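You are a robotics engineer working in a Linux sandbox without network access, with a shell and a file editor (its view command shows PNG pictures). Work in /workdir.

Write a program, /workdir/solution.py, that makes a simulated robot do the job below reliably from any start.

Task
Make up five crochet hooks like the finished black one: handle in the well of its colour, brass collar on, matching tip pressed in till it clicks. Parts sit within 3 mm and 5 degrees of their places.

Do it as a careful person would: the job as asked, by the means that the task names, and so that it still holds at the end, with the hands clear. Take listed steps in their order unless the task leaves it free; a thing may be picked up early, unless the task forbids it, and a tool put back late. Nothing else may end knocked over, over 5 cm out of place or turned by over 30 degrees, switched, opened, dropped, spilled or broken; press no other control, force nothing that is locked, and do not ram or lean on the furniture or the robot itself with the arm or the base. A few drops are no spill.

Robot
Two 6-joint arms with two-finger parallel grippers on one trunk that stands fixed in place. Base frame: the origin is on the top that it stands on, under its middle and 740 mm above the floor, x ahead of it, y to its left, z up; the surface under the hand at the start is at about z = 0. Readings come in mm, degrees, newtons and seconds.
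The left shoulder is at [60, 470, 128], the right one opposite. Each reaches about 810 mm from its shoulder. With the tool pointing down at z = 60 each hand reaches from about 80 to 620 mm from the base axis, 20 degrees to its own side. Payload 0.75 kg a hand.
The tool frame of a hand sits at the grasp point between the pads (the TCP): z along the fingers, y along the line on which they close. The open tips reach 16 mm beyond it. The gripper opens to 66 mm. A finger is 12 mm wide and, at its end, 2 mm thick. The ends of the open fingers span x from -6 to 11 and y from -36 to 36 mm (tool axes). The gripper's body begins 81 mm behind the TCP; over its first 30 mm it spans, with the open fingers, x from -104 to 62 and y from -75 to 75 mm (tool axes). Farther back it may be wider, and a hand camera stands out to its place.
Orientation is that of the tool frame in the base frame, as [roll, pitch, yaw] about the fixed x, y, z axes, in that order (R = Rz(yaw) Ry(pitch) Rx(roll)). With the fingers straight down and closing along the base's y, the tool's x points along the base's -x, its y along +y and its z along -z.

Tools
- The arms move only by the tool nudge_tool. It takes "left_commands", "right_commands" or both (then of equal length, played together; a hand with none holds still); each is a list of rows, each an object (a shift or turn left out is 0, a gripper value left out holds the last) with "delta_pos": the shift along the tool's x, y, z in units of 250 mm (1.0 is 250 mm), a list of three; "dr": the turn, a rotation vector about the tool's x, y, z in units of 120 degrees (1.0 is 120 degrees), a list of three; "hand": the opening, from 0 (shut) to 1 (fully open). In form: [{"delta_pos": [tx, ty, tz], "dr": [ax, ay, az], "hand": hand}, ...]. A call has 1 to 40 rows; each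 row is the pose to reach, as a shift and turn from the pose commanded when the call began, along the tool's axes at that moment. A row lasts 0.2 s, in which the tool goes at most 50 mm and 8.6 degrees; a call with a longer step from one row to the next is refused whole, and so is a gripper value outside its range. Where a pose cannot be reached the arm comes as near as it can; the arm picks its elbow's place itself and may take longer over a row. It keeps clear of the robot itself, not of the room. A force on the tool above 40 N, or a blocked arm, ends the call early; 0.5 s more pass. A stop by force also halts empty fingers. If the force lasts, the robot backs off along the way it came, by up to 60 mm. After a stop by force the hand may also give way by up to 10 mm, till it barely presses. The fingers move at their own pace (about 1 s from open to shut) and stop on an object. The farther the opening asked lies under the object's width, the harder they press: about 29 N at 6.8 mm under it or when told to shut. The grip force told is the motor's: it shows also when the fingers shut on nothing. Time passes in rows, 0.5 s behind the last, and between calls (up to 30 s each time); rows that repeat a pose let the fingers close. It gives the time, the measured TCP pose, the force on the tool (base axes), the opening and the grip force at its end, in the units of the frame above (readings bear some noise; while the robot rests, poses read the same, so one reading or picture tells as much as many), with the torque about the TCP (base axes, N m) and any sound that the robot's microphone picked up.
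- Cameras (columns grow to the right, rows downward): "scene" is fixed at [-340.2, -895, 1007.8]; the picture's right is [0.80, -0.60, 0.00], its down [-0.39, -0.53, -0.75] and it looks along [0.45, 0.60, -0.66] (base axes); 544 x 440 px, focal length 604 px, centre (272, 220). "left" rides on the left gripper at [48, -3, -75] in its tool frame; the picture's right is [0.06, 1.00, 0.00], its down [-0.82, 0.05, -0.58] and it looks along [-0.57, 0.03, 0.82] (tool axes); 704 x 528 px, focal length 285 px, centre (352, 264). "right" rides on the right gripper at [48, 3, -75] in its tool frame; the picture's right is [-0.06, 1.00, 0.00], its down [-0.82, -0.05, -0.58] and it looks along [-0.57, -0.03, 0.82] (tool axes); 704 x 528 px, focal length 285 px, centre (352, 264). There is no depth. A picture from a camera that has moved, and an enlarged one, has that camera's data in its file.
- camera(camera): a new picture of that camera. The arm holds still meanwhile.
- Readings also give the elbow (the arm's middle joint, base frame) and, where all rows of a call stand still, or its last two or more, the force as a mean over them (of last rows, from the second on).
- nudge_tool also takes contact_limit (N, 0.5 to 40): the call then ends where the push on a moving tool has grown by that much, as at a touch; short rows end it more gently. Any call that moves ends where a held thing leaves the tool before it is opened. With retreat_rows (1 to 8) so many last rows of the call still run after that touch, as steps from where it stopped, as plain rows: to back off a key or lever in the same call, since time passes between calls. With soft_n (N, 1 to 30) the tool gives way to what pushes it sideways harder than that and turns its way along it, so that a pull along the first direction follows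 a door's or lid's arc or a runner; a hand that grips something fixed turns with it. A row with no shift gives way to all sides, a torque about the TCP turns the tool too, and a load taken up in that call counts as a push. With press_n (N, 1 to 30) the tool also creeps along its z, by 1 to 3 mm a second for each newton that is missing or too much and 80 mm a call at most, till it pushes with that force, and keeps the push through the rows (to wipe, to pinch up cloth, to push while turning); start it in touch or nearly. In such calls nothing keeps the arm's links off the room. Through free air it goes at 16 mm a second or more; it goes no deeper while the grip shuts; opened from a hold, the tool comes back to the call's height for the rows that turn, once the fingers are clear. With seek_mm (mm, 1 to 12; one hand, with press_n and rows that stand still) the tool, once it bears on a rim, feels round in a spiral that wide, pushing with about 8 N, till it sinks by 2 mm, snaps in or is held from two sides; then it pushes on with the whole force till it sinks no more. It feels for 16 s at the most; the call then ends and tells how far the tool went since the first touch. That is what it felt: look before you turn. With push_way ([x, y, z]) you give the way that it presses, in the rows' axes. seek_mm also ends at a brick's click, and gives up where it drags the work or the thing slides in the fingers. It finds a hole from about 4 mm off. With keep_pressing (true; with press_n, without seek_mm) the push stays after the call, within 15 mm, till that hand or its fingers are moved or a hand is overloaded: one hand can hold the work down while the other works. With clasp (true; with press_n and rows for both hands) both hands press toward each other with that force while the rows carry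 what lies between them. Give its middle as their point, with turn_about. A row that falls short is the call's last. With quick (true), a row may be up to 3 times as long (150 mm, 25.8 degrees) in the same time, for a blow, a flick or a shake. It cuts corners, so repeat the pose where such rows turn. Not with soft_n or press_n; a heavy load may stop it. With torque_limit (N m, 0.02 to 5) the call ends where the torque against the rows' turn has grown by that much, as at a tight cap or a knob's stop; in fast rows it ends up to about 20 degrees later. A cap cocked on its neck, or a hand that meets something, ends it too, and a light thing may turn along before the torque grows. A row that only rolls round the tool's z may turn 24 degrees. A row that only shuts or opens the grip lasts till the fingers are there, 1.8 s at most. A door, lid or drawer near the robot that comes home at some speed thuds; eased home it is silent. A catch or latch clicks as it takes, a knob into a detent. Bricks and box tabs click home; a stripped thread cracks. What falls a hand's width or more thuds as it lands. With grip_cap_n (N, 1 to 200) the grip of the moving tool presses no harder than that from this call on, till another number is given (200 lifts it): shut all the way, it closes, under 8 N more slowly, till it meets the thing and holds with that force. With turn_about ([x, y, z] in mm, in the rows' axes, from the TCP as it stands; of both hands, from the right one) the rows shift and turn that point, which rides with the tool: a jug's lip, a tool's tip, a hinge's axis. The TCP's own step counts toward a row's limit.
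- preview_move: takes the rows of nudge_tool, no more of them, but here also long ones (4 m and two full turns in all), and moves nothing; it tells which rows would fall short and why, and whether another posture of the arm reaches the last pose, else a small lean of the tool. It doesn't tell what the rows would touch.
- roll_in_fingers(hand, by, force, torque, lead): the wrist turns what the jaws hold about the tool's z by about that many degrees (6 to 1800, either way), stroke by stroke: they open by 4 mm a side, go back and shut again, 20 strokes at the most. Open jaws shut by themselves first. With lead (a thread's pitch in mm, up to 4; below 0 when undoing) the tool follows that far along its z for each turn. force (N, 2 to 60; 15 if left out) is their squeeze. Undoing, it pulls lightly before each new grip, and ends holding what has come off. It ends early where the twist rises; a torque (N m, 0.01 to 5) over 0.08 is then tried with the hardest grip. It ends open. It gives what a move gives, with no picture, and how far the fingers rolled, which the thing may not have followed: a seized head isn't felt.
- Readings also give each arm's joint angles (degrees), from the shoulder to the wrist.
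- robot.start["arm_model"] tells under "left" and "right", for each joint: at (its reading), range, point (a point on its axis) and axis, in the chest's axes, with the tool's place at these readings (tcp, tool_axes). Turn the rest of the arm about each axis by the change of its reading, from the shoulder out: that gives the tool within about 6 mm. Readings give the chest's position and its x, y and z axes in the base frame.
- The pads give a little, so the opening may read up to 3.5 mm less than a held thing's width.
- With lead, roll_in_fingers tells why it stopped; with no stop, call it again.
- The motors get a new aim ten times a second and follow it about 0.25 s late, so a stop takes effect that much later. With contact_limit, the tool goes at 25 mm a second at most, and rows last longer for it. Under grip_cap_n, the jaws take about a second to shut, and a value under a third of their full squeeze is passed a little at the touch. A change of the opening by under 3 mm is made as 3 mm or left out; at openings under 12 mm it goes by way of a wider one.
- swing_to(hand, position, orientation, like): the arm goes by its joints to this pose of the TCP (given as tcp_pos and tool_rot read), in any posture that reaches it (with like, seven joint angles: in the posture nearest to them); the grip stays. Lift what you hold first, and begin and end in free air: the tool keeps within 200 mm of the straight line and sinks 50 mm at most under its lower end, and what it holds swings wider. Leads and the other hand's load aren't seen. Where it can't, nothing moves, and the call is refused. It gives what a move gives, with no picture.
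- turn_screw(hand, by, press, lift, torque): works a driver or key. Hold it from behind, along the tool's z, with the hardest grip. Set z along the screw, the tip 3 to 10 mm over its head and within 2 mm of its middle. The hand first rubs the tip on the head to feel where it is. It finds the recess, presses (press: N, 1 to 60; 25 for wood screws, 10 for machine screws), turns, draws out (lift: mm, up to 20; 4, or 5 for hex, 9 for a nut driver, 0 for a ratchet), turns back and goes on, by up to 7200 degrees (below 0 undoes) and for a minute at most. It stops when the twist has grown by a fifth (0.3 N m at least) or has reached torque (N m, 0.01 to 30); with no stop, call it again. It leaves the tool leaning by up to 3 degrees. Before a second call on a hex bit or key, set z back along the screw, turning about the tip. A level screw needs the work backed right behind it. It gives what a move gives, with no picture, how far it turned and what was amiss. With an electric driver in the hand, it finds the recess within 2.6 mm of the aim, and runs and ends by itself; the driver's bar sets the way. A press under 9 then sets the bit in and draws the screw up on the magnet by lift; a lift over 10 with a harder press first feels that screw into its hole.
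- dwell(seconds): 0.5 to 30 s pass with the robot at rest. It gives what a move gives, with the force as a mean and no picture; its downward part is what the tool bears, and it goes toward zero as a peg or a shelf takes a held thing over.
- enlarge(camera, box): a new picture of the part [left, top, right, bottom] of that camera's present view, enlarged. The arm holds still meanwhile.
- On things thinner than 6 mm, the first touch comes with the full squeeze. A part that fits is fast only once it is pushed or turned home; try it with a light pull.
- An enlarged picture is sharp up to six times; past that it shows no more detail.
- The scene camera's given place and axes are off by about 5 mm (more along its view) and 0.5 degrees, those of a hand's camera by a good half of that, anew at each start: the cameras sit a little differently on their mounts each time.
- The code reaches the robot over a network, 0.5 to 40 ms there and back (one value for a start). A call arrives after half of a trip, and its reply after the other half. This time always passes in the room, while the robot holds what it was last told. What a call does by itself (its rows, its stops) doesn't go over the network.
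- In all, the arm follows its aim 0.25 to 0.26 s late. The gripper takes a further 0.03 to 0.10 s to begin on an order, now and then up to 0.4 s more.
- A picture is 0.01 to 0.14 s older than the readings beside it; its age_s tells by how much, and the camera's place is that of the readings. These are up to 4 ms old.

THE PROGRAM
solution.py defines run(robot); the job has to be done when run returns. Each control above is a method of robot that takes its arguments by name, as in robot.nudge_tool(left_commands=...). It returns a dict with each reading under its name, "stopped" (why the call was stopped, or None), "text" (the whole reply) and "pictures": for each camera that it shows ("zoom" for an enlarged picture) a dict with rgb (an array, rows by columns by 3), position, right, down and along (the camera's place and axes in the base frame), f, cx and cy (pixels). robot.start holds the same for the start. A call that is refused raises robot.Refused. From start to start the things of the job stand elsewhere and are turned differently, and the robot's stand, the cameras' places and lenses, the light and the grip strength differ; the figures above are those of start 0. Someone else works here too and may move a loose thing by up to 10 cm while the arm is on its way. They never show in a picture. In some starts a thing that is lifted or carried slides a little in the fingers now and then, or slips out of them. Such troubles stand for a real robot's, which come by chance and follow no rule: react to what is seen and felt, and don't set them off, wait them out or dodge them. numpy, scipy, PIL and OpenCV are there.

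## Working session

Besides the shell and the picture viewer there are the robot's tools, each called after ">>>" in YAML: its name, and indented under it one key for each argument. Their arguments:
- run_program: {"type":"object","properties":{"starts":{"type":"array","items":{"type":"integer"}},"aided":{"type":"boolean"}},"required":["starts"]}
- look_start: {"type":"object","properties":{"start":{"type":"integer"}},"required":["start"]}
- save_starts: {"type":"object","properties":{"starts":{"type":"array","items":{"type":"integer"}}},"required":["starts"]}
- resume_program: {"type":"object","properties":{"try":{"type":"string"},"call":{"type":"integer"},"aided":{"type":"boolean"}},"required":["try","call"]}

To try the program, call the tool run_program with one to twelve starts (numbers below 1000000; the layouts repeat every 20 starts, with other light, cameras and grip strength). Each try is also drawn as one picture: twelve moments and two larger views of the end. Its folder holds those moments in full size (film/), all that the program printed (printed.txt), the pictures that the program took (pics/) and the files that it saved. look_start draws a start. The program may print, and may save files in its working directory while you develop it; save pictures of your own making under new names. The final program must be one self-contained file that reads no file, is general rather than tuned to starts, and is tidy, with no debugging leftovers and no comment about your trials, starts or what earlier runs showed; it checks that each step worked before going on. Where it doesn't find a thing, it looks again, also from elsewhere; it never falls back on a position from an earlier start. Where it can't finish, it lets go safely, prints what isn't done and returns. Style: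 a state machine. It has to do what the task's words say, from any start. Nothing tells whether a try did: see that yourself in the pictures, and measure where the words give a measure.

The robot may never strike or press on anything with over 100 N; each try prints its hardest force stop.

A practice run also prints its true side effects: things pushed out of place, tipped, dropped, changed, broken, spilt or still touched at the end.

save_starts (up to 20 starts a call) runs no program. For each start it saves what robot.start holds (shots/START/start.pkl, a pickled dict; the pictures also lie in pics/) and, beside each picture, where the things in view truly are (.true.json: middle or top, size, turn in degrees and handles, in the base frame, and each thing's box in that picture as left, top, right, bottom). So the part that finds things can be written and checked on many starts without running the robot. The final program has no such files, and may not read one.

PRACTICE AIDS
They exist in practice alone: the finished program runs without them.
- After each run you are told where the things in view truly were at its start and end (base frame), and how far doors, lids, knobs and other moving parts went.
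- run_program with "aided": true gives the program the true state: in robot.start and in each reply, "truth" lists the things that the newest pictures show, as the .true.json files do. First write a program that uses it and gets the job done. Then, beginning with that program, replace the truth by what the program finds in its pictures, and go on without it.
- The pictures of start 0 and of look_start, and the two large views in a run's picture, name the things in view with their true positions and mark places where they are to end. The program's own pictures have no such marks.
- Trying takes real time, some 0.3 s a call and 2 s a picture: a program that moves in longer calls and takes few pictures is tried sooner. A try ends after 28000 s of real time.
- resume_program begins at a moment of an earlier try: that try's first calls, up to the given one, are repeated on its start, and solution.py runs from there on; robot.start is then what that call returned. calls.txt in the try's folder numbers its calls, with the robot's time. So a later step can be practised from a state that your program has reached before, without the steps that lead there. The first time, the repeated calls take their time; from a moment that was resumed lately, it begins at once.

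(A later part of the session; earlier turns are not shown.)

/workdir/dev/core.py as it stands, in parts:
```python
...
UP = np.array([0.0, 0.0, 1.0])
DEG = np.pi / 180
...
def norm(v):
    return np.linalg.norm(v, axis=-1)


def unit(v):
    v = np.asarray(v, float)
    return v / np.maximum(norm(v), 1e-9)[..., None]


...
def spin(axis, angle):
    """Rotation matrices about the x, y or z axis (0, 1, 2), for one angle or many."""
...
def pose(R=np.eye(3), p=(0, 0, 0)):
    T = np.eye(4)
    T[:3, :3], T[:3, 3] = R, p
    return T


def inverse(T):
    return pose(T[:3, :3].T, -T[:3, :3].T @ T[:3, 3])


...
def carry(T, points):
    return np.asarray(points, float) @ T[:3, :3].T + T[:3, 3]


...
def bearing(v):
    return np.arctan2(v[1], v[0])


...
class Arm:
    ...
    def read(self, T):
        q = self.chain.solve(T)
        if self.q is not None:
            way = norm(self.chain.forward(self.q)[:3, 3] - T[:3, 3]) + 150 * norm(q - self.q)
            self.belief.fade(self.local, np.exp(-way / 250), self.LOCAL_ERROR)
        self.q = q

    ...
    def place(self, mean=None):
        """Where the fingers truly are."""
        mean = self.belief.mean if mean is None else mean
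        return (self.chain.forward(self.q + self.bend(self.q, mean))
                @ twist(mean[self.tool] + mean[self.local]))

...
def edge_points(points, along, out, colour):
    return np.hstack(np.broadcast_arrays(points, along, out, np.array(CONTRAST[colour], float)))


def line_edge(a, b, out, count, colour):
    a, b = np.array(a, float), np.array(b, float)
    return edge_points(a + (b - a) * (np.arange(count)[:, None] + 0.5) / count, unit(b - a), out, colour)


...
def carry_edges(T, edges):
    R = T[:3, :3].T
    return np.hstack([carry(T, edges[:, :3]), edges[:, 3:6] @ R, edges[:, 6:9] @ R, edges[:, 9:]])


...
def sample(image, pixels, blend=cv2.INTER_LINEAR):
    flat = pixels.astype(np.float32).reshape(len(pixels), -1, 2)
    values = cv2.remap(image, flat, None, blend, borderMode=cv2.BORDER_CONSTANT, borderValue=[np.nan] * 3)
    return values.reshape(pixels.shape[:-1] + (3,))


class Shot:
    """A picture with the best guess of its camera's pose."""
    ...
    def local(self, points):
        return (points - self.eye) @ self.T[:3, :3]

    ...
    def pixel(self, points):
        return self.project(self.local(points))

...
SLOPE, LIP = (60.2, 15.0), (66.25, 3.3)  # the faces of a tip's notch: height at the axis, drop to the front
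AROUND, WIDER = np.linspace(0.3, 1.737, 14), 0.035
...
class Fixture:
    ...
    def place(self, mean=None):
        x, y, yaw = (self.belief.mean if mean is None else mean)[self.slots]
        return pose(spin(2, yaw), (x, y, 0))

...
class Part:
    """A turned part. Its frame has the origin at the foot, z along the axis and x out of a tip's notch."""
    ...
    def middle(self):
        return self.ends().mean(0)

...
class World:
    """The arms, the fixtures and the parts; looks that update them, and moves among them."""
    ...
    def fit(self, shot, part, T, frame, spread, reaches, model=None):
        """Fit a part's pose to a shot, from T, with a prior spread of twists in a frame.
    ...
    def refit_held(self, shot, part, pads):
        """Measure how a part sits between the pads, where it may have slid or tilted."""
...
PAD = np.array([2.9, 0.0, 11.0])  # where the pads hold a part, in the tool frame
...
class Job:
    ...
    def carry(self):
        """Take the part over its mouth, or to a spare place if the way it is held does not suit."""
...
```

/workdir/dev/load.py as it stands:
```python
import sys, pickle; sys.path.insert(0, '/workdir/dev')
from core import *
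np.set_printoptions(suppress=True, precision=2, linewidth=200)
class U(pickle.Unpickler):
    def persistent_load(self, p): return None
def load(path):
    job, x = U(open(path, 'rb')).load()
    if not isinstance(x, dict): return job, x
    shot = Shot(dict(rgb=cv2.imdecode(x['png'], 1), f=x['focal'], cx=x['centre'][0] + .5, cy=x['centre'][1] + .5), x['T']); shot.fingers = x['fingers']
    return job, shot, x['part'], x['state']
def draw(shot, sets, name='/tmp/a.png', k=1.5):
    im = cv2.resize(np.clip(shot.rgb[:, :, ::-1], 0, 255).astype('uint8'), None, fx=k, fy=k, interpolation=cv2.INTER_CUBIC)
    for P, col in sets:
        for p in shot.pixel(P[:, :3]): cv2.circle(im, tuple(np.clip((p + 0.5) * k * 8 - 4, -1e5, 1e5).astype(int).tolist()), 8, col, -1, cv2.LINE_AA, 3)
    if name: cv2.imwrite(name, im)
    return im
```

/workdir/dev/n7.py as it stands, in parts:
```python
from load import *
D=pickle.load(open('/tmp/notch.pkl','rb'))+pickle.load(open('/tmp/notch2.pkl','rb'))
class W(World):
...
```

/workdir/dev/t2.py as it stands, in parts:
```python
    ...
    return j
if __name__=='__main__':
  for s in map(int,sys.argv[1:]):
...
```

>>> run_program:
  starts: [3000,2007,1012]
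  aided: true

```text
start 3000: the program ran to its end; ended at 1151 s after 1071 calls; force stops 0; side effects: none; picture: runs/039_start3000/film.png
truly, at the start (base frame, mm): hook stand middle [258.0, -5.0, 20.0], turned -11.0 degrees; hook handle middle [363.0, 209.0, 57.0], turned -99.0 degrees; brass collar middle [261.0, -327.0, 25.0], turned -82.0 degrees; hook handle middle [279.0, 254.0, 57.0], turned -99.0 degrees; brass collar middle [267.0, -374.0, 25.0], turned -82.0 degrees; hook handle middle [260.0, 135.0, 57.0], turned -99.0 degrees; brass collar middle [274.0, -422.0, 25.0], turned -82.0 degrees; hook handle middle [353.0, 150.0, 57.0], turned -99.0 degrees; brass collar middle [281.0, -469.0, 25.0], turned -82.0 degrees; hook handle middle [270.0, 194.0, 57.0], turned -99.0 degrees; brass collar middle [288.0, -517.0, 25.0], turned -82.0 degrees; hook tip middle [339.0, -413.0, 46.0], turned -82.0 degrees; hook tip middle [398.0, -440.0, 46.0], turned -82.0 degrees; hook tip middle [348.0, -482.0, 46.0], turned -82.0 degrees; hook tip middle [329.0, -344.0, 46.0], turned -82.0 degrees; hook tip middle [388.0, -370.0, 46.0], turned -82.0 degrees
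truly, at the end (base frame, mm): hook stand middle [258.0, -5.0, 20.0], turned -11.0 degrees; hook handle middle [363.0, 209.0, 57.0], turned -99.0 degrees; brass collar middle [264.0, -328.0, 25.0], turned -82.0 degrees; hook handle middle [279.0, 254.0, 57.0], turned -99.0 degrees; brass collar middle [271.0, -375.0, 25.0], turned -82.0 degrees; hook handle middle [260.0, 135.0, 57.0], turned -99.0 degrees; brass collar middle [277.0, -422.0, 25.0], turned -82.0 degrees; hook handle middle [353.0, 150.0, 57.0], turned -99.0 degrees; brass collar middle [284.0, -470.0, 25.0], turned -82.0 degrees; hook handle middle [270.0, 194.0, 57.0], turned -99.0 degrees; brass collar middle [291.0, -517.0, 25.0], turned -82.0 degrees; hook tip middle [342.0, -414.0, 46.0], turned -90.0 degrees; hook tip middle [402.0, -441.0, 46.0], turned -77.0 degrees; hook tip middle [353.0, -483.0, 46.0], turned -77.0 degrees; hook tip middle [333.0, -344.0, 46.0], turned -80.0 degrees; hook tip middle [392.0, -372.0, 46.0], turned -81.0 degrees

start 2007: the program ran to its end; ended at 1223 s after 1117 calls; force stops 0; side effects: none; picture: runs/039_start2007/film.png
truly, at the start (base frame, mm): hook stand middle [309.0, -94.0, 20.0], turned 163.0 degrees; hook handle middle [358.0, 180.0, 57.0], turned -79.0 degrees; brass collar middle [264.0, -322.0, 25.0], turned -84.0 degrees; hook handle middle [264.0, 193.0, 57.0], turned -79.0 degrees; brass collar middle [269.0, -369.0, 25.0], turned -84.0 degrees; hook handle middle [287.0, 75.0, 57.0], turned -79.0 degrees; brass collar middle [274.0, -417.0, 25.0], turned -84.0 degrees; hook handle middle [369.0, 121.0, 57.0], turned -79.0 degrees; brass collar middle [279.0, -465.0, 25.0], turned -84.0 degrees; hook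 handle middle [275.0, 134.0, 57.0], turned -79.0 degrees; brass collar middle [285.0, -512.0, 25.0], turned -84.0 degrees; hook tip middle [339.0, -410.0, 46.0], turned -84.0 degrees; hook tip middle [397.0, -439.0, 46.0], turned -84.0 degrees; hook tip middle [346.0, -480.0, 46.0], turned -84.0 degrees; hook tip middle [331.0, -340.0, 46.0], turned -84.0 degrees; hook tip middle [390.0, -369.0, 46.0], turned -84.0 degrees
truly, at the end (base frame, mm): hook stand middle [309.0, -94.0, 20.0], turned 163.0 degrees; hook handle middle [358.0, 180.0, 57.0], turned -79.0 degrees; brass collar middle [255.0, -313.0, 25.0], turned -81.0 degrees; hook handle middle [264.0, 193.0, 57.0], turned -79.0 degrees; brass collar middle [262.0, -360.0, 25.0], turned -81.0 degrees; hook handle middle [287.0, 75.0, 57.0], turned -79.0 degrees; brass collar middle [269.0, -406.0, 25.0], turned -81.0 degrees; hook handle middle [369.0, 121.0, 57.0], turned -79.0 degrees; brass collar middle [277.0, -454.0, 25.0], turned -81.0 degrees; hook handle middle [275.0, 134.0, 57.0], turned -79.0 degrees; brass collar middle [284.0, -501.0, 25.0], turned -81.0 degrees; hook tip middle [333.0, -397.0, 46.0], turned -79.0 degrees; hook tip middle [393.0, -423.0, 46.0], turned -91.0 degrees; hook tip middle [344.0, -466.0, 46.0], turned -80.0 degrees; hook tip middle [321.0, -328.0, 46.0], turned -90.0 degrees; hook tip middle [382.0, -354.0, 46.0], turned -91.0 degrees

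start 1012: the program ran to its end; ended at 1224 s after 1144 calls; force stops 0; side effects: none; picture: runs/039_start1012/film.png
truly, at the start (base frame, mm): hook stand middle [317.0, -115.0, 20.0], turned -95.0 degrees; hook handle middle [360.0, 190.0, 57.0], turned -96.0 degrees; brass collar middle [275.0, -318.0, 25.0], turned -90.0 degrees; hook handle middle [273.0, 229.0, 57.0], turned -96.0 degrees; brass collar middle [275.0, -366.0, 25.0], turned -90.0 degrees; hook handle middle [261.0, 109.0, 57.0], turned -96.0 degrees; brass collar middle [274.0, -414.0, 25.0], turned -90.0 degrees; hook handle middle [354.0, 130.0, 57.0], turned -96.0 degrees; brass collar middle [274.0, -462.0, 25.0], turned -90.0 degrees; hook handle middle [267.0, 169.0, 57.0], turned -96.0 degrees; brass collar middle [274.0, -510.0, 25.0], turned -90.0 degrees; hook tip middle [339.0, -415.0, 46.0], turned -90.0 degrees; hook tip middle [394.0, -450.0, 46.0], turned -90.0 degrees; hook tip middle [339.0, -485.0, 46.0], turned -90.0 degrees; hook tip middle [340.0, -345.0, 46.0], turned -90.0 degrees; hook tip middle [395.0, -380.0, 46.0], turned -90.0 degrees
truly, at the end (base frame, mm): hook stand middle [317.0, -115.0, 20.0], turned -95.0 degrees; hook handle middle [360.0, 190.0, 57.0], turned -96.0 degrees; brass collar middle [266.0, -315.0, 25.0], turned -89.0 degrees; hook handle middle [273.0, 229.0, 57.0], turned -96.0 degrees; brass collar middle [267.0, -363.0, 25.0], turned -89.0 degrees; hook handle middle [261.0, 109.0, 57.0], turned -96.0 degrees; brass collar middle [268.0, -411.0, 25.0], turned -89.0 degrees; hook handle middle [354.0, 130.0, 57.0], turned -96.0 degrees; brass collar middle [269.0, -458.0, 25.0], turned -88.0 degrees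; hook handle middle [267.0, 169.0, 57.0], turned -96.0 degrees; hook tip middle [332.0, -409.0, 46.0], turned -84.0 degrees; hook tip middle [388.0, -442.0, 46.0], turned -99.0 degrees; hook tip middle [333.0, -478.0, 46.0], turned -84.0 degrees; hook tip middle [330.0, -339.0, 46.0], turned -79.0 degrees; hook tip middle [387.0, -372.0, 46.0], turned -80.0 degrees; hook tip board middle [322.0, -409.0, 10.0], turned -89.0 degrees
```

```bash
cd /workdir/dev; cat > y4.py <<'EOF'
"""collect notch samples -> /workdir/dev/notch.pkl"""
from load import *
import glob,re
w=lambda x:(x+180)%360-180
out=[]
for d in sorted(glob.glob('/workdir/runs/03[5689]_start*')):
    tr=dict(pickle.load(open(d+'/truth.pkl','rb'))); log=open(d+'/log.txt').read(); n=0
    for c in sorted({int(x) for x in re.findall(r'fit v(\d+).jpg \w+ tip[^\n]*\n\s+notch',log)}):
        job,shot,part,st=load(d+'/s%04d.pkl'%c)
        arm=part.holder
        job.world.refit_held(shot,part,arm.place()@pose(p=PAD))
        T=part.place()
        t=[x for x in tr.get(c,[]) if x['name']=='hook tip' and norm(np.array(x['centre'][:2])-part.middle()[:2])<15]
        if not t or T[2,2]<0.99: continue
        T=T@pose(spin(2,w(t[0]['yaw']-bearing(T[:3,0])/DEG)*DEG))
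        p=shot.pixel(carry(T,[36*UP,77*UP])); lo=np.maximum(p.min(0)-[70,20],0).astype(int); hi=(p.max(0)+[70,20]).astype(int)
        out.append(dict(id=d[-13:]+':%d'%c,colour=part.colour,T=T,cam=shot.T,f=shot.focal,centre=shot.centre-lo,rgb=shot.rgb[lo[1]:hi[1],lo[0]:hi[0]].astype('uint8'),eye=bearing(carry(inverse(T),shot.eye))/DEG)); n+=1
    print(d,n)
pickle.dump(out,open('notch.pkl','wb'))
EOF
python3 y4.py; cat > y5.py <<'EOF'
from load import *
import sys
w=lambda x:(x+180)%360-180
D=pickle.load(open('notch.pkl','rb'))
def mk(s,off=0.0,known=True):
    shot=Shot(dict(rgb=s['rgb'],f=s['f'],cx=s['centre'][0]+.5,cy=s['centre'][1]+.5),s['cam'])
    tip=Part('tip',s['colour']); tip.local=s['T']@pose(spin(2,off*DEG)); tip.facing_known=known
    return shot,tip
W=World.__new__(World)
def ev(f,off=0.0,known=True):
    e=[]
    for s in D:
        shot,tip=mk(s,off,known); f(W,shot,tip)
        e.append(w(bearing(tip.local[:3,0]@s['T'][:3,:3])/DEG) if tip.facing_known else np.nan)
    return np.array(e)
eye=np.abs([s['eye'] for s in D]); col=np.array([s['colour'] for s in D])
def rep(e,title=''):
    print(title)
    bins=[0,20,40,60,70,80,85,90,95,100,105,110,120,135,150,181]
    print(' | '.join('%d:n%d %.1f >3:%d >5:%d%s'%(a,m.sum(),np.nanmedian(np.abs(e[m])) if np.isfinite(e[m]).any() else -1,(np.abs(e[m])>3).sum(),(np.abs(e[m])>5).sum(),' nan%d'%np.isnan(e[m]).sum() if np.isnan(e[m]).any() else '') for a,b in zip(bins,bins[1:]) for m in [(eye>=a)&(eye<b)] if m.any()))
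    print('  all',len(e),'>3:',(np.abs(e)>3).sum(),'>5:',(np.abs(e)>5).sum())
if __name__=='__main__':
    for off,known in ((0,True),(15,True),(-15,True),(100,False)):
        e=ev(World.find_notch,off,known); rep(e,'off %s known %s'%(off,known))
        if off==0:
            print([(i,col[i][0],int(D[i]['eye']),round(e[i],1)) for i in np.nonzero(np.abs(e)>3.5)[0]])
EOF
python3 y5.py
```

```text
/workdir/runs/035_start2011 17
/workdir/runs/035_start2012 25
/workdir/runs/035_start2013 23
/workdir/runs/035_start2014 27
/workdir/runs/036_start2015 8
/workdir/runs/036_start2016 10
/workdir/runs/038_start3000 22
/workdir/runs/039_start1012 164
/workdir/runs/039_start2007 156
/workdir/runs/039_start3000 156
off 0 known True
0:n48 0.8 >3:0 >5:0 | 20:n45 1.0 >3:0 >5:0 | 40:n105 0.8 >3:4 >5:0 | 60:n36 1.0 >3:1 >5:1 | 70:n47 0.8 >3:2 >5:0 | 80:n18 0.1 >3:1 >5:0 | 85:n14 0.0 >3:3 >5:2 | 90:n13 2.8 >3:6 >5:6 | 95:n21 1.0 >3:2 >5:2 | 100:n15 1.2 >3:1 >5:1 | 105:n24 1.5 >3:2 >5:0 | 110:n42 0.6 >3:6 >5:1 | 120:n109 0.8 >3:3 >5:0 | 135:n17 0.0 >3:1 >5:0 | 150:n54 0.0 >3:7 >5:7
  all 608 >3: 39 >5: 20
[(np.int64(128), 'r', -93, np.float64(11.5)), (np.int64(129), 'r', -93, np.float64(11.4)), (np.int64(130), 'r', -93, np.float64(11.3)), (np.int64(131), 'r', -93, np.float64(11.1)), (np.int64(153), 'r', -176, np.float64(-63.5)), (np.int64(189), 'y', -90, np.float64(18.1)), (np.int64(190), 'y', -91, np.float64(18.2)), (np.int64(215), 'g', -158, np.float64(-6.2)), (np.int64(217), 'g', -154, np.float64(149.9)), (np.int64(232), 'b', 57, np.float64(-4.0)), (np.int64(237), 'b', 75, np.float64(-4.0)), (np.int64(238), 'b', 81, np.float64(-4.0)), (np.int64(239), 'b', 87, np.float64(-6.4)), (np.int64(257), 'b', -114, np.float64(3.6)), (np.int64(258), 'b', -113, np.float64(5.0)), (np.int64(259), 'b',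 -114, np.float64(4.1)), (np.int64(302), 'r', 101, np.float64(-10.4)), (np.int64(392), 'b', 50, np.float64(3.9)), (np.int64(403), 'b', 163, np.float64(5.8)), (np.int64(414), 'b', -87, np.float64(19.2)), (np.int64(425), 'p', 56, np.float64(-3.7)), (np.int64(474), 'r', -95, np.float64(17.5)), (np.int64(475), 'r', -97, np.float64(15.9)), (np.int64(493), 'y', -162, np.float64(-5.0)), (np.int64(494), 'y', -162, np.float64(-5.1)), (np.int64(495), 'y', -153, np.float64(-6.9)), (np.int64(579), 'p', 63, np.float64(-6.8)), (np.int64(582), 'p', 115, np.float64(-3.8)), (np.int64(583), 'p', 115, np.float64(-4.5))]
off 15 known True
0:n48 0.9 >3:0 >5:0 | 20:n45 1.0 >3:2 >5:0 | 40:n105 0.8 >3:4 >5:0 | 60:n36 1.0 >3:1 >5:1 | 70:n47 0.8 >3:2 >5:0 | 80:n18 1.3 >3:4 >5:3 | 85:n14 10.7 >3:9 >5:8 | 90:n13 2.8 >3:6 >5:6 | 95:n21 2.0 >3:8 >5:8 | 100:n15 1.2 >3:1 >5:1 | 105:n24 1.5 >3:2 >5:0 | 110:n42 0.6 >3:6 >5:1 | 120:n109 0.9 >3:3 >5:0 | 135:n17 2.0 >3:6 >5:4 | 150:n54 15.0 >3:48 >5:45
  all 608 >3: 102 >5: 77
off -15 known True
0:n48 0.8 >3:0 >5:0 | 20:n45 1.0 >3:0 >5:0 | 40:n105 0.8 >3:4 >5:0 | 60:n36 1.0 >3:1 >5:1 | 70:n47 0.8 >3:2 >5:0 | 80:n18 0.8 >3:1 >5:0 | 85:n14 1.2 >3:4 >5:3 | 90:n13 2.7 >3:5 >5:5 | 95:n21 1.2 >3:0 >5:0 | 100:n15 1.2 >3:1 >5:1 | 105:n24 1.5 >3:2 >5:0 | 110:n42 0.6 >3:6 >5:1 | 120:n109 0.9 >3:3 >5:0 | 135:n17 2.0 >3:4 >5:1 | 150:n54 15.0 >3:46 >5:41
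  all 608 >3: 79 >5: 53
off 100 known False
0:n48 0.9 >3:0 >5:0 nan2 | 20:n45 1.0 >3:0 >5:0 nan2 | 40:n105 0.8 >3:4 >5:0 nan1 | 60:n36 1.0 >3:1 >5:1 nan1 | 70:n47 0.8 >3:2 >5:0 nan4 | 80:n18 1.3 >3:1 >5:0 nan10 | 85:n14 2.9 >3:2 >5:1 nan9 | 90:n13 2.7 >3:4 >5:4 nan3 | 95:n21 1.2 >3:1 >5:0 nan8 | 100:n15 1.2 >3:1 >5:1 | 105:n24 1.5 >3:2 >5:0 | 110:n42 0.6 >3:6 >5:0 | 120:n109 1.0 >3:2 >5:0 nan4 | 135:n17 1.6 >3:1 >5:0 nan11 | 150:n54 -1.0 >3:0 >5:0 nan54
  all 608 >3: 27 >5: 7
```

```bash
cd /workdir/dev; cat > y6.py <<'EOF'
from y5 import *
A=np.linspace(0.3,1.737,16)
HALF=np.r_[np.c_[A,SLOPE[0]-SLOPE[1]*np.cos(A)],[(A[-1],h) for h in (63.5,64.3,65.1,65.9)],np.c_[A,LIP[0]-LIP[1]*np.cos(A)][::-2][1:]]+[WIDER,0]
KIND=np.r_[[0]*16,[1]*4,[2]*7]
TAN=np.r_[np.c_[np.ones(16),15*np.sin(A)],[(0,1)]*4,np.c_[np.ones(16),3.3*np.sin(A)][::-2][1:]]
turns=np.arange(-180,180,1.5)*DEG
def profiles(shot,tip,turns=turns,hs=np.linspace(-1.2,1.2,9),gaps=(-3,-2,-1,0,1,2,3)):
    T,r=tip.place(),tip.width/2
    view=carry(inverse(T),shot.eye)
    full=np.r_[HALF,HALF*[-1,1]]; tan=np.r_[TAN,TAN*[-1,1]]
    def pix(ah):
        a,h=ah.T[...,None,None]; a,h=a+turns[:,None],h+hs
        return shot.pixel(carry(T,np.stack(np.broadcast_arrays(r*np.cos(a),r*np.sin(a),h),-1)))
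    p=pix(full); t=unit(pix(full+0.01*tan)-p); n=t[...,::-1]*[1,-1]
    tones=np.array([np.log(sample(shot.rgb,p+g*n)+12) for g in gaps])
    c=np.cos(full[:,:1]+turns-bearing(view))
    ex=norm(view[:2])*np.cos(turns-bearing(view))
    slope=(ex*15/r+view[2]-60.2)/np.hypot(15/r,1)/norm(view-60*UP)   # sine of the angle under which the slope face is seen
    return tones,c,slope,full,np.r_[KIND,KIND],bearing(view)
if __name__=='__main__':
    import time
    V={}
    t0=time.time()
    for i,s in enumerate(D):
        shot,tip=mk(s)
        tones,c,slope,full,kind,e=profiles(shot,tip)
        mid=norm(tones[4]-tones[2]); lo=norm(tones[2]-tones[0]); hi=norm(tones[6]-tones[4])
        near=np.clip(4*c-1,0,1)
        far=np.clip(-4*c-1,0,1)*((kind==0)&(np.abs(full[:,0])<1.3))[:,None]*np.clip(slope/0.05,0,1)
        for sn,sh in (('avg',mid-0.5*(lo+hi)),('min',mid-np.minimum(lo,hi)),('max',mid-np.maximum(lo,hi))):
            sh=np.nan_to_num(sh).clip(0)
            for k in (0.1,0.25):
                q=sh/(sh+k)
                V.setdefault((sn,k),[]).append([(q*near[...,None]).sum(0),(q*far[...,None]).sum(0),near.sum(0)[:,None]+0*q[0],far.sum(0)[:,None]+0*q[0]])
    print(time.time()-t0)
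    pickle.dump({k:np.array(v,np.float32) for k,v in V.items()},open('/tmp/V.pkl','wb'))
EOF
python3 y6.py; cat > y7.py <<'EOF'
from y6 import *
V=pickle.load(open('/tmp/V.pkl','rb'))
for key,v in V.items():
    for fw in (0,1):
        for b in (0,0.15,0.3):
            S=(v[:,0]+fw*v[:,1]-b*(v[:,2]+fw*v[:,3])).max(-1)
            e=turns[S.argmax(1)]/DEG; m=eye<135; p=(eye>78)&(eye<108)
            print(key,fw,b,'>3',(np.abs(e[m])>3.1).sum(),'>5',(np.abs(e[m])>5).sum(),'>10',(np.abs(e[m])>10).sum(),'profile>5',(np.abs(e[p])>5).sum(),'of',p.sum(),'min S',np.percentile(S.max(1)[m],[1,5,50]),'max S hidden',np.percentile(S.max(1)[eye>155],[50,90,100]))
EOF
python3 y7.py
```

```text
19.773475170135498
('avg', 0.1) 0 0 >3 16 >5 9 >10 5 profile>5 3 of 100 min S [11.32 12.91 16.11] max S hidden [10.73 12.13 13.05]
('avg', 0.1) 0 0.15 >3 15 >5 8 >10 4 profile>5 4 of 100 min S [ 8.41  9.46 12.55] max S hidden [6.47 7.82 8.7 ]
('avg', 0.1) 0 0.3 >3 21 >5 14 >10 10 profile>5 7 of 100 min S [4.88 5.58 9.15] max S hidden [2.98 4.59 5.38]
('avg', 0.1) 1 0 >3 55 >5 47 >10 44 profile>5 1 of 100 min S [12.23 13.17 18.07] max S hidden [11.63 13.06 15.5 ]
('avg', 0.1) 1 0.15 >3 14 >5 6 >10 3 profile>5 0 of 100 min S [ 8.63  9.85 13.86] max S hidden [ 6.79  8.11 10.15]
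('avg', 0.1) 1 0.3 >3 11 >5 4 >10 1 profile>5 1 of 100 min S [ 5.12  5.93 10.05] max S hidden [2.98 4.66 5.38]
('avg', 0.25) 0 0 >3 21 >5 9 >10 5 profile>5 6 of 100 min S [ 8.81 10.01 13.06] max S hidden [7.55 8.71 9.82]
('avg', 0.25) 0 0.15 >3 26 >5 15 >10 12 profile>5 8 of 100 min S [5.45 6.15 9.6 ] max S hidden [3.34 5.14 6.03]
('avg', 0.25) 0 0.3 >3 68 >5 60 >10 60 profile>5 13 of 100 min S [1.8  2.74 6.14] max S hidden [1.5  3.94 4.78]
('avg', 0.25) 1 0 >3 28 >5 15 >10 13 profile>5 0 of 100 min S [ 9.12 10.55 14.57] max S hidden [ 7.84  9.16 10.12]
('avg', 0.25) 1 0.15 >3 16 >5 3 >10 1 profile>5 1 of 100 min S [ 5.59  6.67 10.73] max S hidden [3.37 5.14 6.03]
('avg', 0.25) 1 0.3 >3 34 >5 26 >10 26 profile>5 2 of 100 min S [2.12 2.95 7.34] max S hidden [1.5  3.94 4.78]
('min', 0.1) 0 0 >3 51 >5 34 >10 32 profile>5 0 of 100 min S [13.69 14.48 19.18] max S hidden [15.08 16.25 17.08]
('min', 0.1) 0 0.15 >3 25 >5 7 >10 5 profile>5 0 of 100 min S [10.79 11.47 15.19] max S hidden [10.76 12.05 12.66]
('min', 0.1) 0 0.3 >3 22 >5 4 >10 2 profile>5 1 of 100 min S [ 7.69  8.68 11.21] max S hidden [6.51 7.68 8.25]
('min', 0.1) 1 0 >3 180 >5 159 >10 147 profile>5 16 of 100 min S [14.66 15.59 21.33] max S hidden [16.14 17.69 17.97]
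('min', 0.1) 1 0.15 >3 84 >5 64 >10 53 profile>5 10 of 100 min S [11.18 11.99 16.93] max S hidden [11.4  12.56 13.17]
('min', 0.1) 1 0.3 >3 35 >5 9 >10 3 profile>5 4 of 100 min S [ 8.    9.15 12.64] max S hidden [6.9  7.86 8.59]
('min', 0.25) 0 0 >3 20 >5 6 >10 3 profile>5 2 of 100 min S [10.75 11.85 15.19] max S hidden [10.7  11.65 12.92]
('min', 0.25) 0 0.15 >3 22 >5 9 >10 6 profile>5 3 of 100 min S [ 7.7   8.41 11.45] max S hidden [6.38 7.34 8.51]
('min', 0.25) 0 0.3 >3 38 >5 25 >10 24 profile>5 8 of 100 min S [4.03 4.98 8.2 ] max S hidden [2.58 4.22 4.85]
('min', 0.25) 1 0 >3 69 >5 54 >10 44 profile>5 11 of 100 min S [11.19 12.54 17.22] max S hidden [11.08 12.13 13.41]
('min', 0.25) 1 0.15 >3 25 >5 9 >10 4 profile>5 5 of 100 min S [ 8.25  9.46 12.93] max S hidden [6.56 7.51 8.84]
('min', 0.25) 1 0.3 >3 16 >5 4 >10 2 profile>5 2 of 100 min S [4.77 6.04 9.03] max S hidden [2.58 4.26 4.85]
('max', 0.1) 0 0 >3 33 >5 9 >10 5 profile>5 5 of 100 min S [ 9.53 11.01 14.1 ] max S hidden [ 8.67  9.64 11.33]
('max', 0.1) 0 0.15 >3 36 >5 11 >10 9 profile>5 8 of 100 min S [ 6.1   7.26 10.69] max S hidden [4.52 5.94 6.92]
('max', 0.1) 0 0.3 >3 47 >5 26 >10 25 profile>5 10 of 100 min S [2.61 3.35 7.44] max S hidden [2.1  4.38 5.28]
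('max', 0.1) 1 0 >3 49 >5 27 >10 24 profile>5 1 of 100 min S [10.11 11.21 15.61] max S hidden [ 9.05 10.42 12.13]
('max', 0.1) 1 0.15 >3 29 >5 6 >10 3 profile>5 2 of 100 min S [ 6.1   7.48 11.82] max S hidden [4.49 6.13 7.07]
('max', 0.1) 1 0.3 >3 37 >5 17 >10 15 profile>5 2 of 100 min S [2.7  3.47 8.29] max S hidden [1.97 4.38 5.28]
('max', 0.25) 0 0 >3 37 >5 14 >10 9 profile>5 9 of 100 min S [ 7.28  8.4  11.45] max S hidden [6.01 7.16 8.53]
('max', 0.25) 0 0.15 >3 43 >5 20 >10 15 profile>5 9 of 100 min S [3.7  4.66 8.18] max S hidden [2.37 4.87 5.93]
('max', 0.25) 0 0.3 >3 111 >5 96 >10 95 profile>5 15 of 100 min S [0.84 1.5  4.8 ] max S hidden [1.42 3.76 4.68]
('max', 0.25) 1 0 >3 36 >5 14 >10 10 profile>5 1 of 100 min S [ 7.67  8.78 12.76] max S hidden [6.15 7.54 8.8 ]
('max', 0.25) 1 0.15 >3 32 >5 9 >10 4 profile>5 2 of 100 min S [3.79 4.91 9.29] max S hidden [2.35 4.87 5.93]
('max', 0.25) 1 0.3 >3 85 >5 70 >10 69 profile>5 6 of 100 min S [1.   1.66 5.71] max S hidden [1.42 3.76 4.68]
```

```bash
cd /workdir/dev; cat > y8.py <<'EOF'
from y6 import *
full=np.r_[HALF,HALF*[-1,1]]; tan=np.r_[TAN,TAN*[-1,1]]; kind=np.r_[KIND,KIND]
def score(shot,tip,tone,turns,hs,lat=0.0,k=0.15,b=0.2,g=1.0):
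    T,r=tip.place(),tip.width/2
    view=carry(inverse(T),shot.eye)
    side=lat*unit(np.cross(view,UP))
    def pix(ah):
        a,h=ah.T[...,None,None]; a,h=a+turns[:,None],h+hs
        return shot.pixel(carry(T,side+np.stack(np.broadcast_arrays(r*np.cos(a),r*np.sin(a),h),-1)))
    p=pix(full); t=unit(pix(full+0.01*tan)-p); n=t[...,::-1]*[1,-1]
    st=norm(np.diff([sample(tone,p+x*g*n) for x in (-3,-1,1,3)],axis=0))
    sh=np.nan_to_num(st[1]-0.5*(st[0]+st[2])).clip(0)
    c=np.cos(full[:,:1]+turns-bearing(view))
    ex=norm(view[:2])*np.cos(turns-bearing(view))
    slope=(ex*15/r+view[2]-60.2)/np.hypot(15/r,1)/norm(view-60*UP)
    wt=np.clip(4*c-1,0,1)+np.clip(-4*c-1,0,1)*((kind==0)&(np.abs(full[:,0])<1.3))[:,None]*np.clip(slope/0.05,0,1)
    return ((sh/(sh+k)-b)*wt[...,None]).sum(0)
if __name__=='__main__':
    m=eye<135
    for blur,k,b,g in ((0,0.15,0.2,1),(0.7,0.1,0.2,1),(1.0,0.07,0.2,1),(0.7,0.15,0.15,1),(0.7,0.15,0.2,1.4),(1.0,0.1,0.2,1.4)):
        E=[];E2=[];S=[];Lat=[]
        for s in D:
            shot,tip=mk(s); tone=np.log((cv2.GaussianBlur(shot.rgb,(0,0),blur) if blur else shot.rgb)+12)
            sc=score(shot,tip,tone,turns,np.linspace(-1.2,1.2,9),0,k,b,g); i,j=np.unravel_index(sc.argmax(),sc.shape)
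            E.append(turns[i]/DEG); S.append(sc.max())
            t2=turns[i]+np.arange(-6,6.1,0.5)*DEG; lats=np.arange(-0.24,0.25,0.06)
            f=np.array([score(shot,tip,tone,t2,np.linspace(-1.2,1.2,9)[j]+np.linspace(-0.6,0.6,9),l,k,b,g).max(1) for l in lats])
            a,c=np.unravel_index(f.argmax(),f.shape); E2.append(t2[c]/DEG); Lat.append(lats[a])
        E,E2,S,Lat=map(np.array,(E,E2,S,Lat))
        f=lambda e:'rms %.2f >3 %d >5 %d >10 %d'%(np.sqrt(np.mean(e[m&(np.abs(e)<10)]**2)),(np.abs(e[m])>3.1).sum(),(np.abs(e[m])>5).sum(),(np.abs(e[m])>10).sum())
        print(blur,k,b,g,f(E),'| lat',f(E2),'S',np.percentile(S[m],[0,1,5,50]),'hidden',np.percentile(S[eye>155],[50,90,100]),'lat sd %.2f'%Lat[m].std())
        print('   ',[(int(i),str(col[i][0]),int(D[i]['eye']),int(E[i])) for i in np.nonzero(m&(np.abs(E)>4))[0]])
EOF
python3 y8.py
```

```text
0 0.15 0.2 1 rms 1.60 >3 9 >5 3 >10 1 | lat rms 2.32 >3 80 >5 20 >10 1 S [ 5.34  6.37  7.27 11.36] hidden [3.67 5.56 5.97] lat sd 0.10
    [(99, 'r', -82, -169), (105, 'r', 44, 7), (206, 'g', 49, -4), (229, 'g', -41, 4), (230, 'b', 36, 4), (326, 'y', 31, 4), (388, 'b', 18, -6), (424, 'p', 27, 4), (579, 'p', 63, -4)]
0.7 0.1 0.2 1 rms 1.76 >3 17 >5 4 >10 0 | lat rms 2.51 >3 102 >5 27 >10 0 S [ 5.93  6.69  7.74 11.76] hidden [4.18 5.97 6.29] lat sd 0.10
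    [(43, 'p', -123, -4), (105, 'r', 44, 6), (126, 'y', -123, -4), (172, 'y', 46, -7), (206, 'g', 49, -4), (229, 'g', -41, -6), (236, 'b', 71, -4), (326, 'y', 31, 4), (327, 'y', 31, 6), (349, 'y', -72, 4), (350, 'y', -71, 4), (393, 'b', 50, 4), (408, 'b', -115, 4), (410, 'b', -101, -4), (417, 'b', -63, 4), (424, 'p', 27, 4), (579, 'p', 63, -4)]
1.0 0.07 0.2 1 rms 1.92 >3 26 >5 7 >10 1 | lat rms 2.87 >3 134 >5 42 >10 2 S [ 6.36  7.09  8.16 12.29] hidden [4.66 5.94 6.77] lat sd 0.11
    [(43, 'p', -123, -6), (44, 'p', -122, -6), (105, 'r', 44, 7), (106, 'r', 45, 4), (107, 'r', 44, 4), (109, 'r', 50, -82), (125, 'y', -122, -4), (126, 'y', -123, -4), (127, 'y', -123, -4), (135, 'r', 26, 4), (172, 'y', 46, -7), (206, 'g', 49, -4), (236, 'b', 71, -4), (268, 'p', 8, 4), (327, 'y', 31, 4), (349, 'y', -72, 4), (350, 'y', -71, 4), (361, 'g', 100, 6), (362, 'g', 101, 7), (363, 'g', 127, 4), (393, 'b', 50, 4), (417, 'b', -63, 4), (424, 'p', 27, 4), (577, 'p', 50, -4), (579, 'p', 63, -4), (597, 'p', -102, -4)]
0.7 0.15 0.15 1 rms 1.77 >3 19 >5 3 >10 0 | lat rms 2.50 >3 100 >5 29 >10 0 S [ 5.39  6.7   7.61 11.66] hidden [4.   5.84 6.41] lat sd 0.10
    [(43, 'p', -123, -4), (105, 'r', 44, 6), (125, 'y', -122, -6), (126, 'y', -123, -4), (135, 'r', 26, 4), (172, 'y', 46, -7), (206, 'g', 49, -4), (268, 'p', 8, 4), (326, 'y', 31, 4), (327, 'y', 31, 4), (349, 'y', -72, 4), (350, 'y', -71, 4), (388, 'b', 18, 4), (390, 'b', 18, 4), (393, 'b', 50, 4), (408, 'b', -115, 4), (410, 'b', -101, -4), (424, 'p', 27, 4), (579, 'p', 63, -4)]
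0.7 0.15 0.2 1.4 rms 1.88 >3 24 >5 5 >10 1 | lat rms 2.94 >3 134 >5 44 >10 1 S [ 5.65  6.26  7.46 12.15] hidden [4.29 5.49 6.3 ] lat sd 0.11
    [(43, 'p', -123, -6), (90, 'r', -57, 4), (105, 'r', 44, 7), (106, 'r', 45, 4), (107, 'r', 44, 4), (109, 'r', 50, -82), (126, 'y', -123, -4), (127, 'y', -123, -4), (133, 'r', 18, 4), (160, 'r', -108, -4), (208, 'g', 56, -4), (229, 'g', -41, -4), (328, 'y', 59, -4), (349, 'y', -72, 4), (350, 'y', -71, 4), (351, 'y', -58, 4), (361, 'g', 100, 6), (362, 'g', 101, 7), (411, 'b', -100, -4), (417, 'b', -63, 4), (424, 'p', 27, 4), (503, 'y', -97, -4), (579, 'p', 63, -4), (597, 'p', -102, -4)]
1.0 0.1 0.2 1.4 rms 2.05 >3 35 >5 8 >10 1 | lat rms 3.21 >3 174 >5 63 >10 0 S [ 6.57  7.04  8.24 13.02] hidden [5.25 6.13 7.4 ] lat sd 0.12
    [(43, 'p', -123, -6), (90, 'r', -57, 4), (105, 'r', 44, 7), (106, 'r', 45, 4), (109, 'r', 50, 12), (125, 'y', -122, -4), (126, 'y', -123, -4), (127, 'y', -123, -4), (133, 'r', 18, 4), (158, 'r', -108, -4), (159, 'r', -108, -4), (160, 'r', -108, -4), (170, 'y', 30, -4), (188, 'y', -131, -4), (206, 'g', 49, -4), (208, 'g', 56, -4), (229, 'g', -41, -6), (328, 'y', 59, -4), (334, 'y', 121, 4), (349, 'y', -72, 4), (350, 'y', -71, 4), (351, 'y', -58, 4), (360, 'g', 102, 9), (361, 'g', 100, 6), (362, 'g', 101, 7), (410, 'b', -101, -6), (411, 'b', -100, -4), (417, 'b', -63, 4), (424, 'p', 27, 4), (454, 'r', 45, 4), (455, 'r', 46, -4), (503, 'y', -97, -4), (577, 'p', 50, -4), (579, 'p', 63, -4), (597, 'p', -102, -4)]
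```

```bash
cd /workdir/dev; cat > y9.py <<'EOF'
from y8 import *
def model(tip,floor,far,near_slope=True):
    def f(T,eye):
        view,radius=carry(inverse(T),eye),tip.width/2
        edges=[]; v=unit(view*[1,1,0])
        open_=(view[0]*15/radius+view[2]-60.2)/np.hypot(15/radius,1)/norm(view-60*UP)
        for side,(level,drop,first) in itertools.product((-1,1),((*SLOPE,0.6),(*LIP,0.05))):
            angles=np.linspace(first,1.6,12)
            out,around=spin(2,side*(angles+WIDER))[...,:2].transpose(2,0,1)
            along=unit(side*radius*around+np.outer(drop*np.sin(angles),UP))
            points=radius*out+np.outer(level-drop*np.cos(angles),UP)
            keep=(out@v>0.3)|(far and drop>10 and open_>far)&(out@v<-0.3)&(angles<1.3)
            edges.append(edge_points(points,along,np.cross(along,out),"any")[keep])
        for side in (-1,1):
            out,around=spin(2,side*(1.737+WIDER))[:,:2].T
            if floor and out@v>0.3: edges.append(line_edge(radius*out+63.2*UP,radius*out+66.2*UP,around,floor,"any"))
            out=spin(2,bearing(view)+side*np.arccos(radius/norm(view[:2])))[:,0]
            line=line_edge(radius*out+38*UP,radius*out+68*UP,out,20,"any")
            low,high=(level-drop*out[0] for level,drop in (SLOPE,LIP))
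            edges.append(line[(line[:,2]<low-1.2)|(line[:,2]>high+1.2)|(out[0]<-0.25)])
        return carry_edges(T,np.vstack(edges))
    return f
if __name__=='__main__':
    m=eye<135; hs=np.linspace(-1.2,1.2,9); C=[]
    for s in D:
        shot,tip=mk(s); C.append(score(shot,tip,np.log(shot.rgb+12),turns,hs))
    C=np.array(C); pickle.dump(C,open('/tmp/C.pkl','wb'))
    f=lambda e:'rms %.2f >3 %d >4 %d >5 %d >10 %d'%(np.sqrt(np.mean(e[m&(np.abs(e)<10)]**2)),(np.abs(e[m])>3.1).sum(),(np.abs(e[m])>4).sum(),(np.abs(e[m])>5).sum(),(np.abs(e[m])>10).sum())
    H=hs[C[:,120].argmax(1)]; print('h at truth',H[m].mean(),H[m].std())
    for pen in (0,1,3):
        S=(C-pen*(hs-H[m].mean())**2).max(2); E=turns[S.argmax(1)]/DEG
        Wt=np.exp(1.0*(S-S.max(1,keepdims=True)))*(np.abs(turns/DEG-E[:,None])<7); Es=(Wt*turns/DEG).sum(1)/Wt.sum(1)
        print('pen',pen,f(E),'| soft',f(Es))
    S=C.max(2); E=turns[S.argmax(1)]/DEG; Hb=hs[C[np.arange(len(C)),S.argmax(1)].argmax(1)]
    Wt=np.exp(1.0*(S-S.max(1,keepdims=True)))*(np.abs(turns/DEG-E[:,None])<7); Es=(Wt*turns/DEG).sum(1)/Wt.sum(1)
    for floor,far,reaches,lat in ((0,0,(8,5,3,2,2),0.3),(0,0,(3,2,2),0.3),(5,0,(3,2,2),0.3),(5,0.02,(3,2,2),0.3),(5,0.02,(2,2,2),0.1),(5,0.02,(3,2,2),0.05),(8,0.08,(3,2,2),0.1)):
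        F=[]
        for s,e,h in zip(D,E,Hb):
            shot,tip=mk(s); T=tip.local; rough=T@pose(spin(2,e*DEG),h*UP)
            fine,share,n=W.fit(shot,tip,rough,rough,[lat,lat,0.7,1e-4,1e-4,6*DEG],reaches,model(tip,floor,far))
            F.append(bearing(fine[:3,0]@T[:3,:3])/DEG)
        F=np.array(F); print(floor,far,reaches,lat,f(F),'| avg',f((F+Es)/2))
EOF
python3 y9.py
```

```text
h at truth 0.1692737430167598 0.39734457687787567
pen 0 rms 1.60 >3 9 >4 9 >5 3 >10 1 | soft rms 1.40 >3 17 >4 5 >5 2 >10 1
pen 1 rms 1.63 >3 9 >4 9 >5 2 >10 0 | soft rms 1.41 >3 13 >4 6 >5 2 >10 0
pen 3 rms 1.58 >3 8 >4 8 >5 1 >10 0 | soft rms 1.42 >3 15 >4 5 >5 1 >10 0
0 0 (8, 5, 3, 2, 2) 0.3 rms 3.94 >3 236 >4 201 >5 175 >10 72 | avg rms 3.28 >3 156 >4 113 >5 82 >10 2
0 0 (3, 2, 2) 0.3 rms 3.63 >3 183 >4 146 >5 103 >10 14 | avg rms 2.32 >3 93 >4 49 >5 24 >10 1
5 0 (3, 2, 2) 0.3 rms 2.90 >3 127 >4 80 >5 54 >10 4 | avg rms 1.89 >3 51 >4 25 >5 11 >10 1
5 0.02 (3, 2, 2) 0.3 rms 1.28 >3 8 >4 3 >5 2 >10 1 | avg rms 1.22 >3 7 >4 2 >5 2 >10 1
5 0.02 (2, 2, 2) 0.1 rms 1.31 >3 10 >4 4 >5 2 >10 1 | avg rms 1.25 >3 8 >4 2 >5 2 >10 1
5 0.02 (3, 2, 2) 0.05 rms 1.26 >3 10 >4 2 >5 2 >10 1 | avg rms 1.25 >3 8 >4 2 >5 2 >10 1
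8 0.08 (3, 2, 2) 0.1 rms 1.37 >3 14 >4 4 >5 2 >10 1 | avg rms 1.25 >3 8 >4 3 >5 2 >10 1
```

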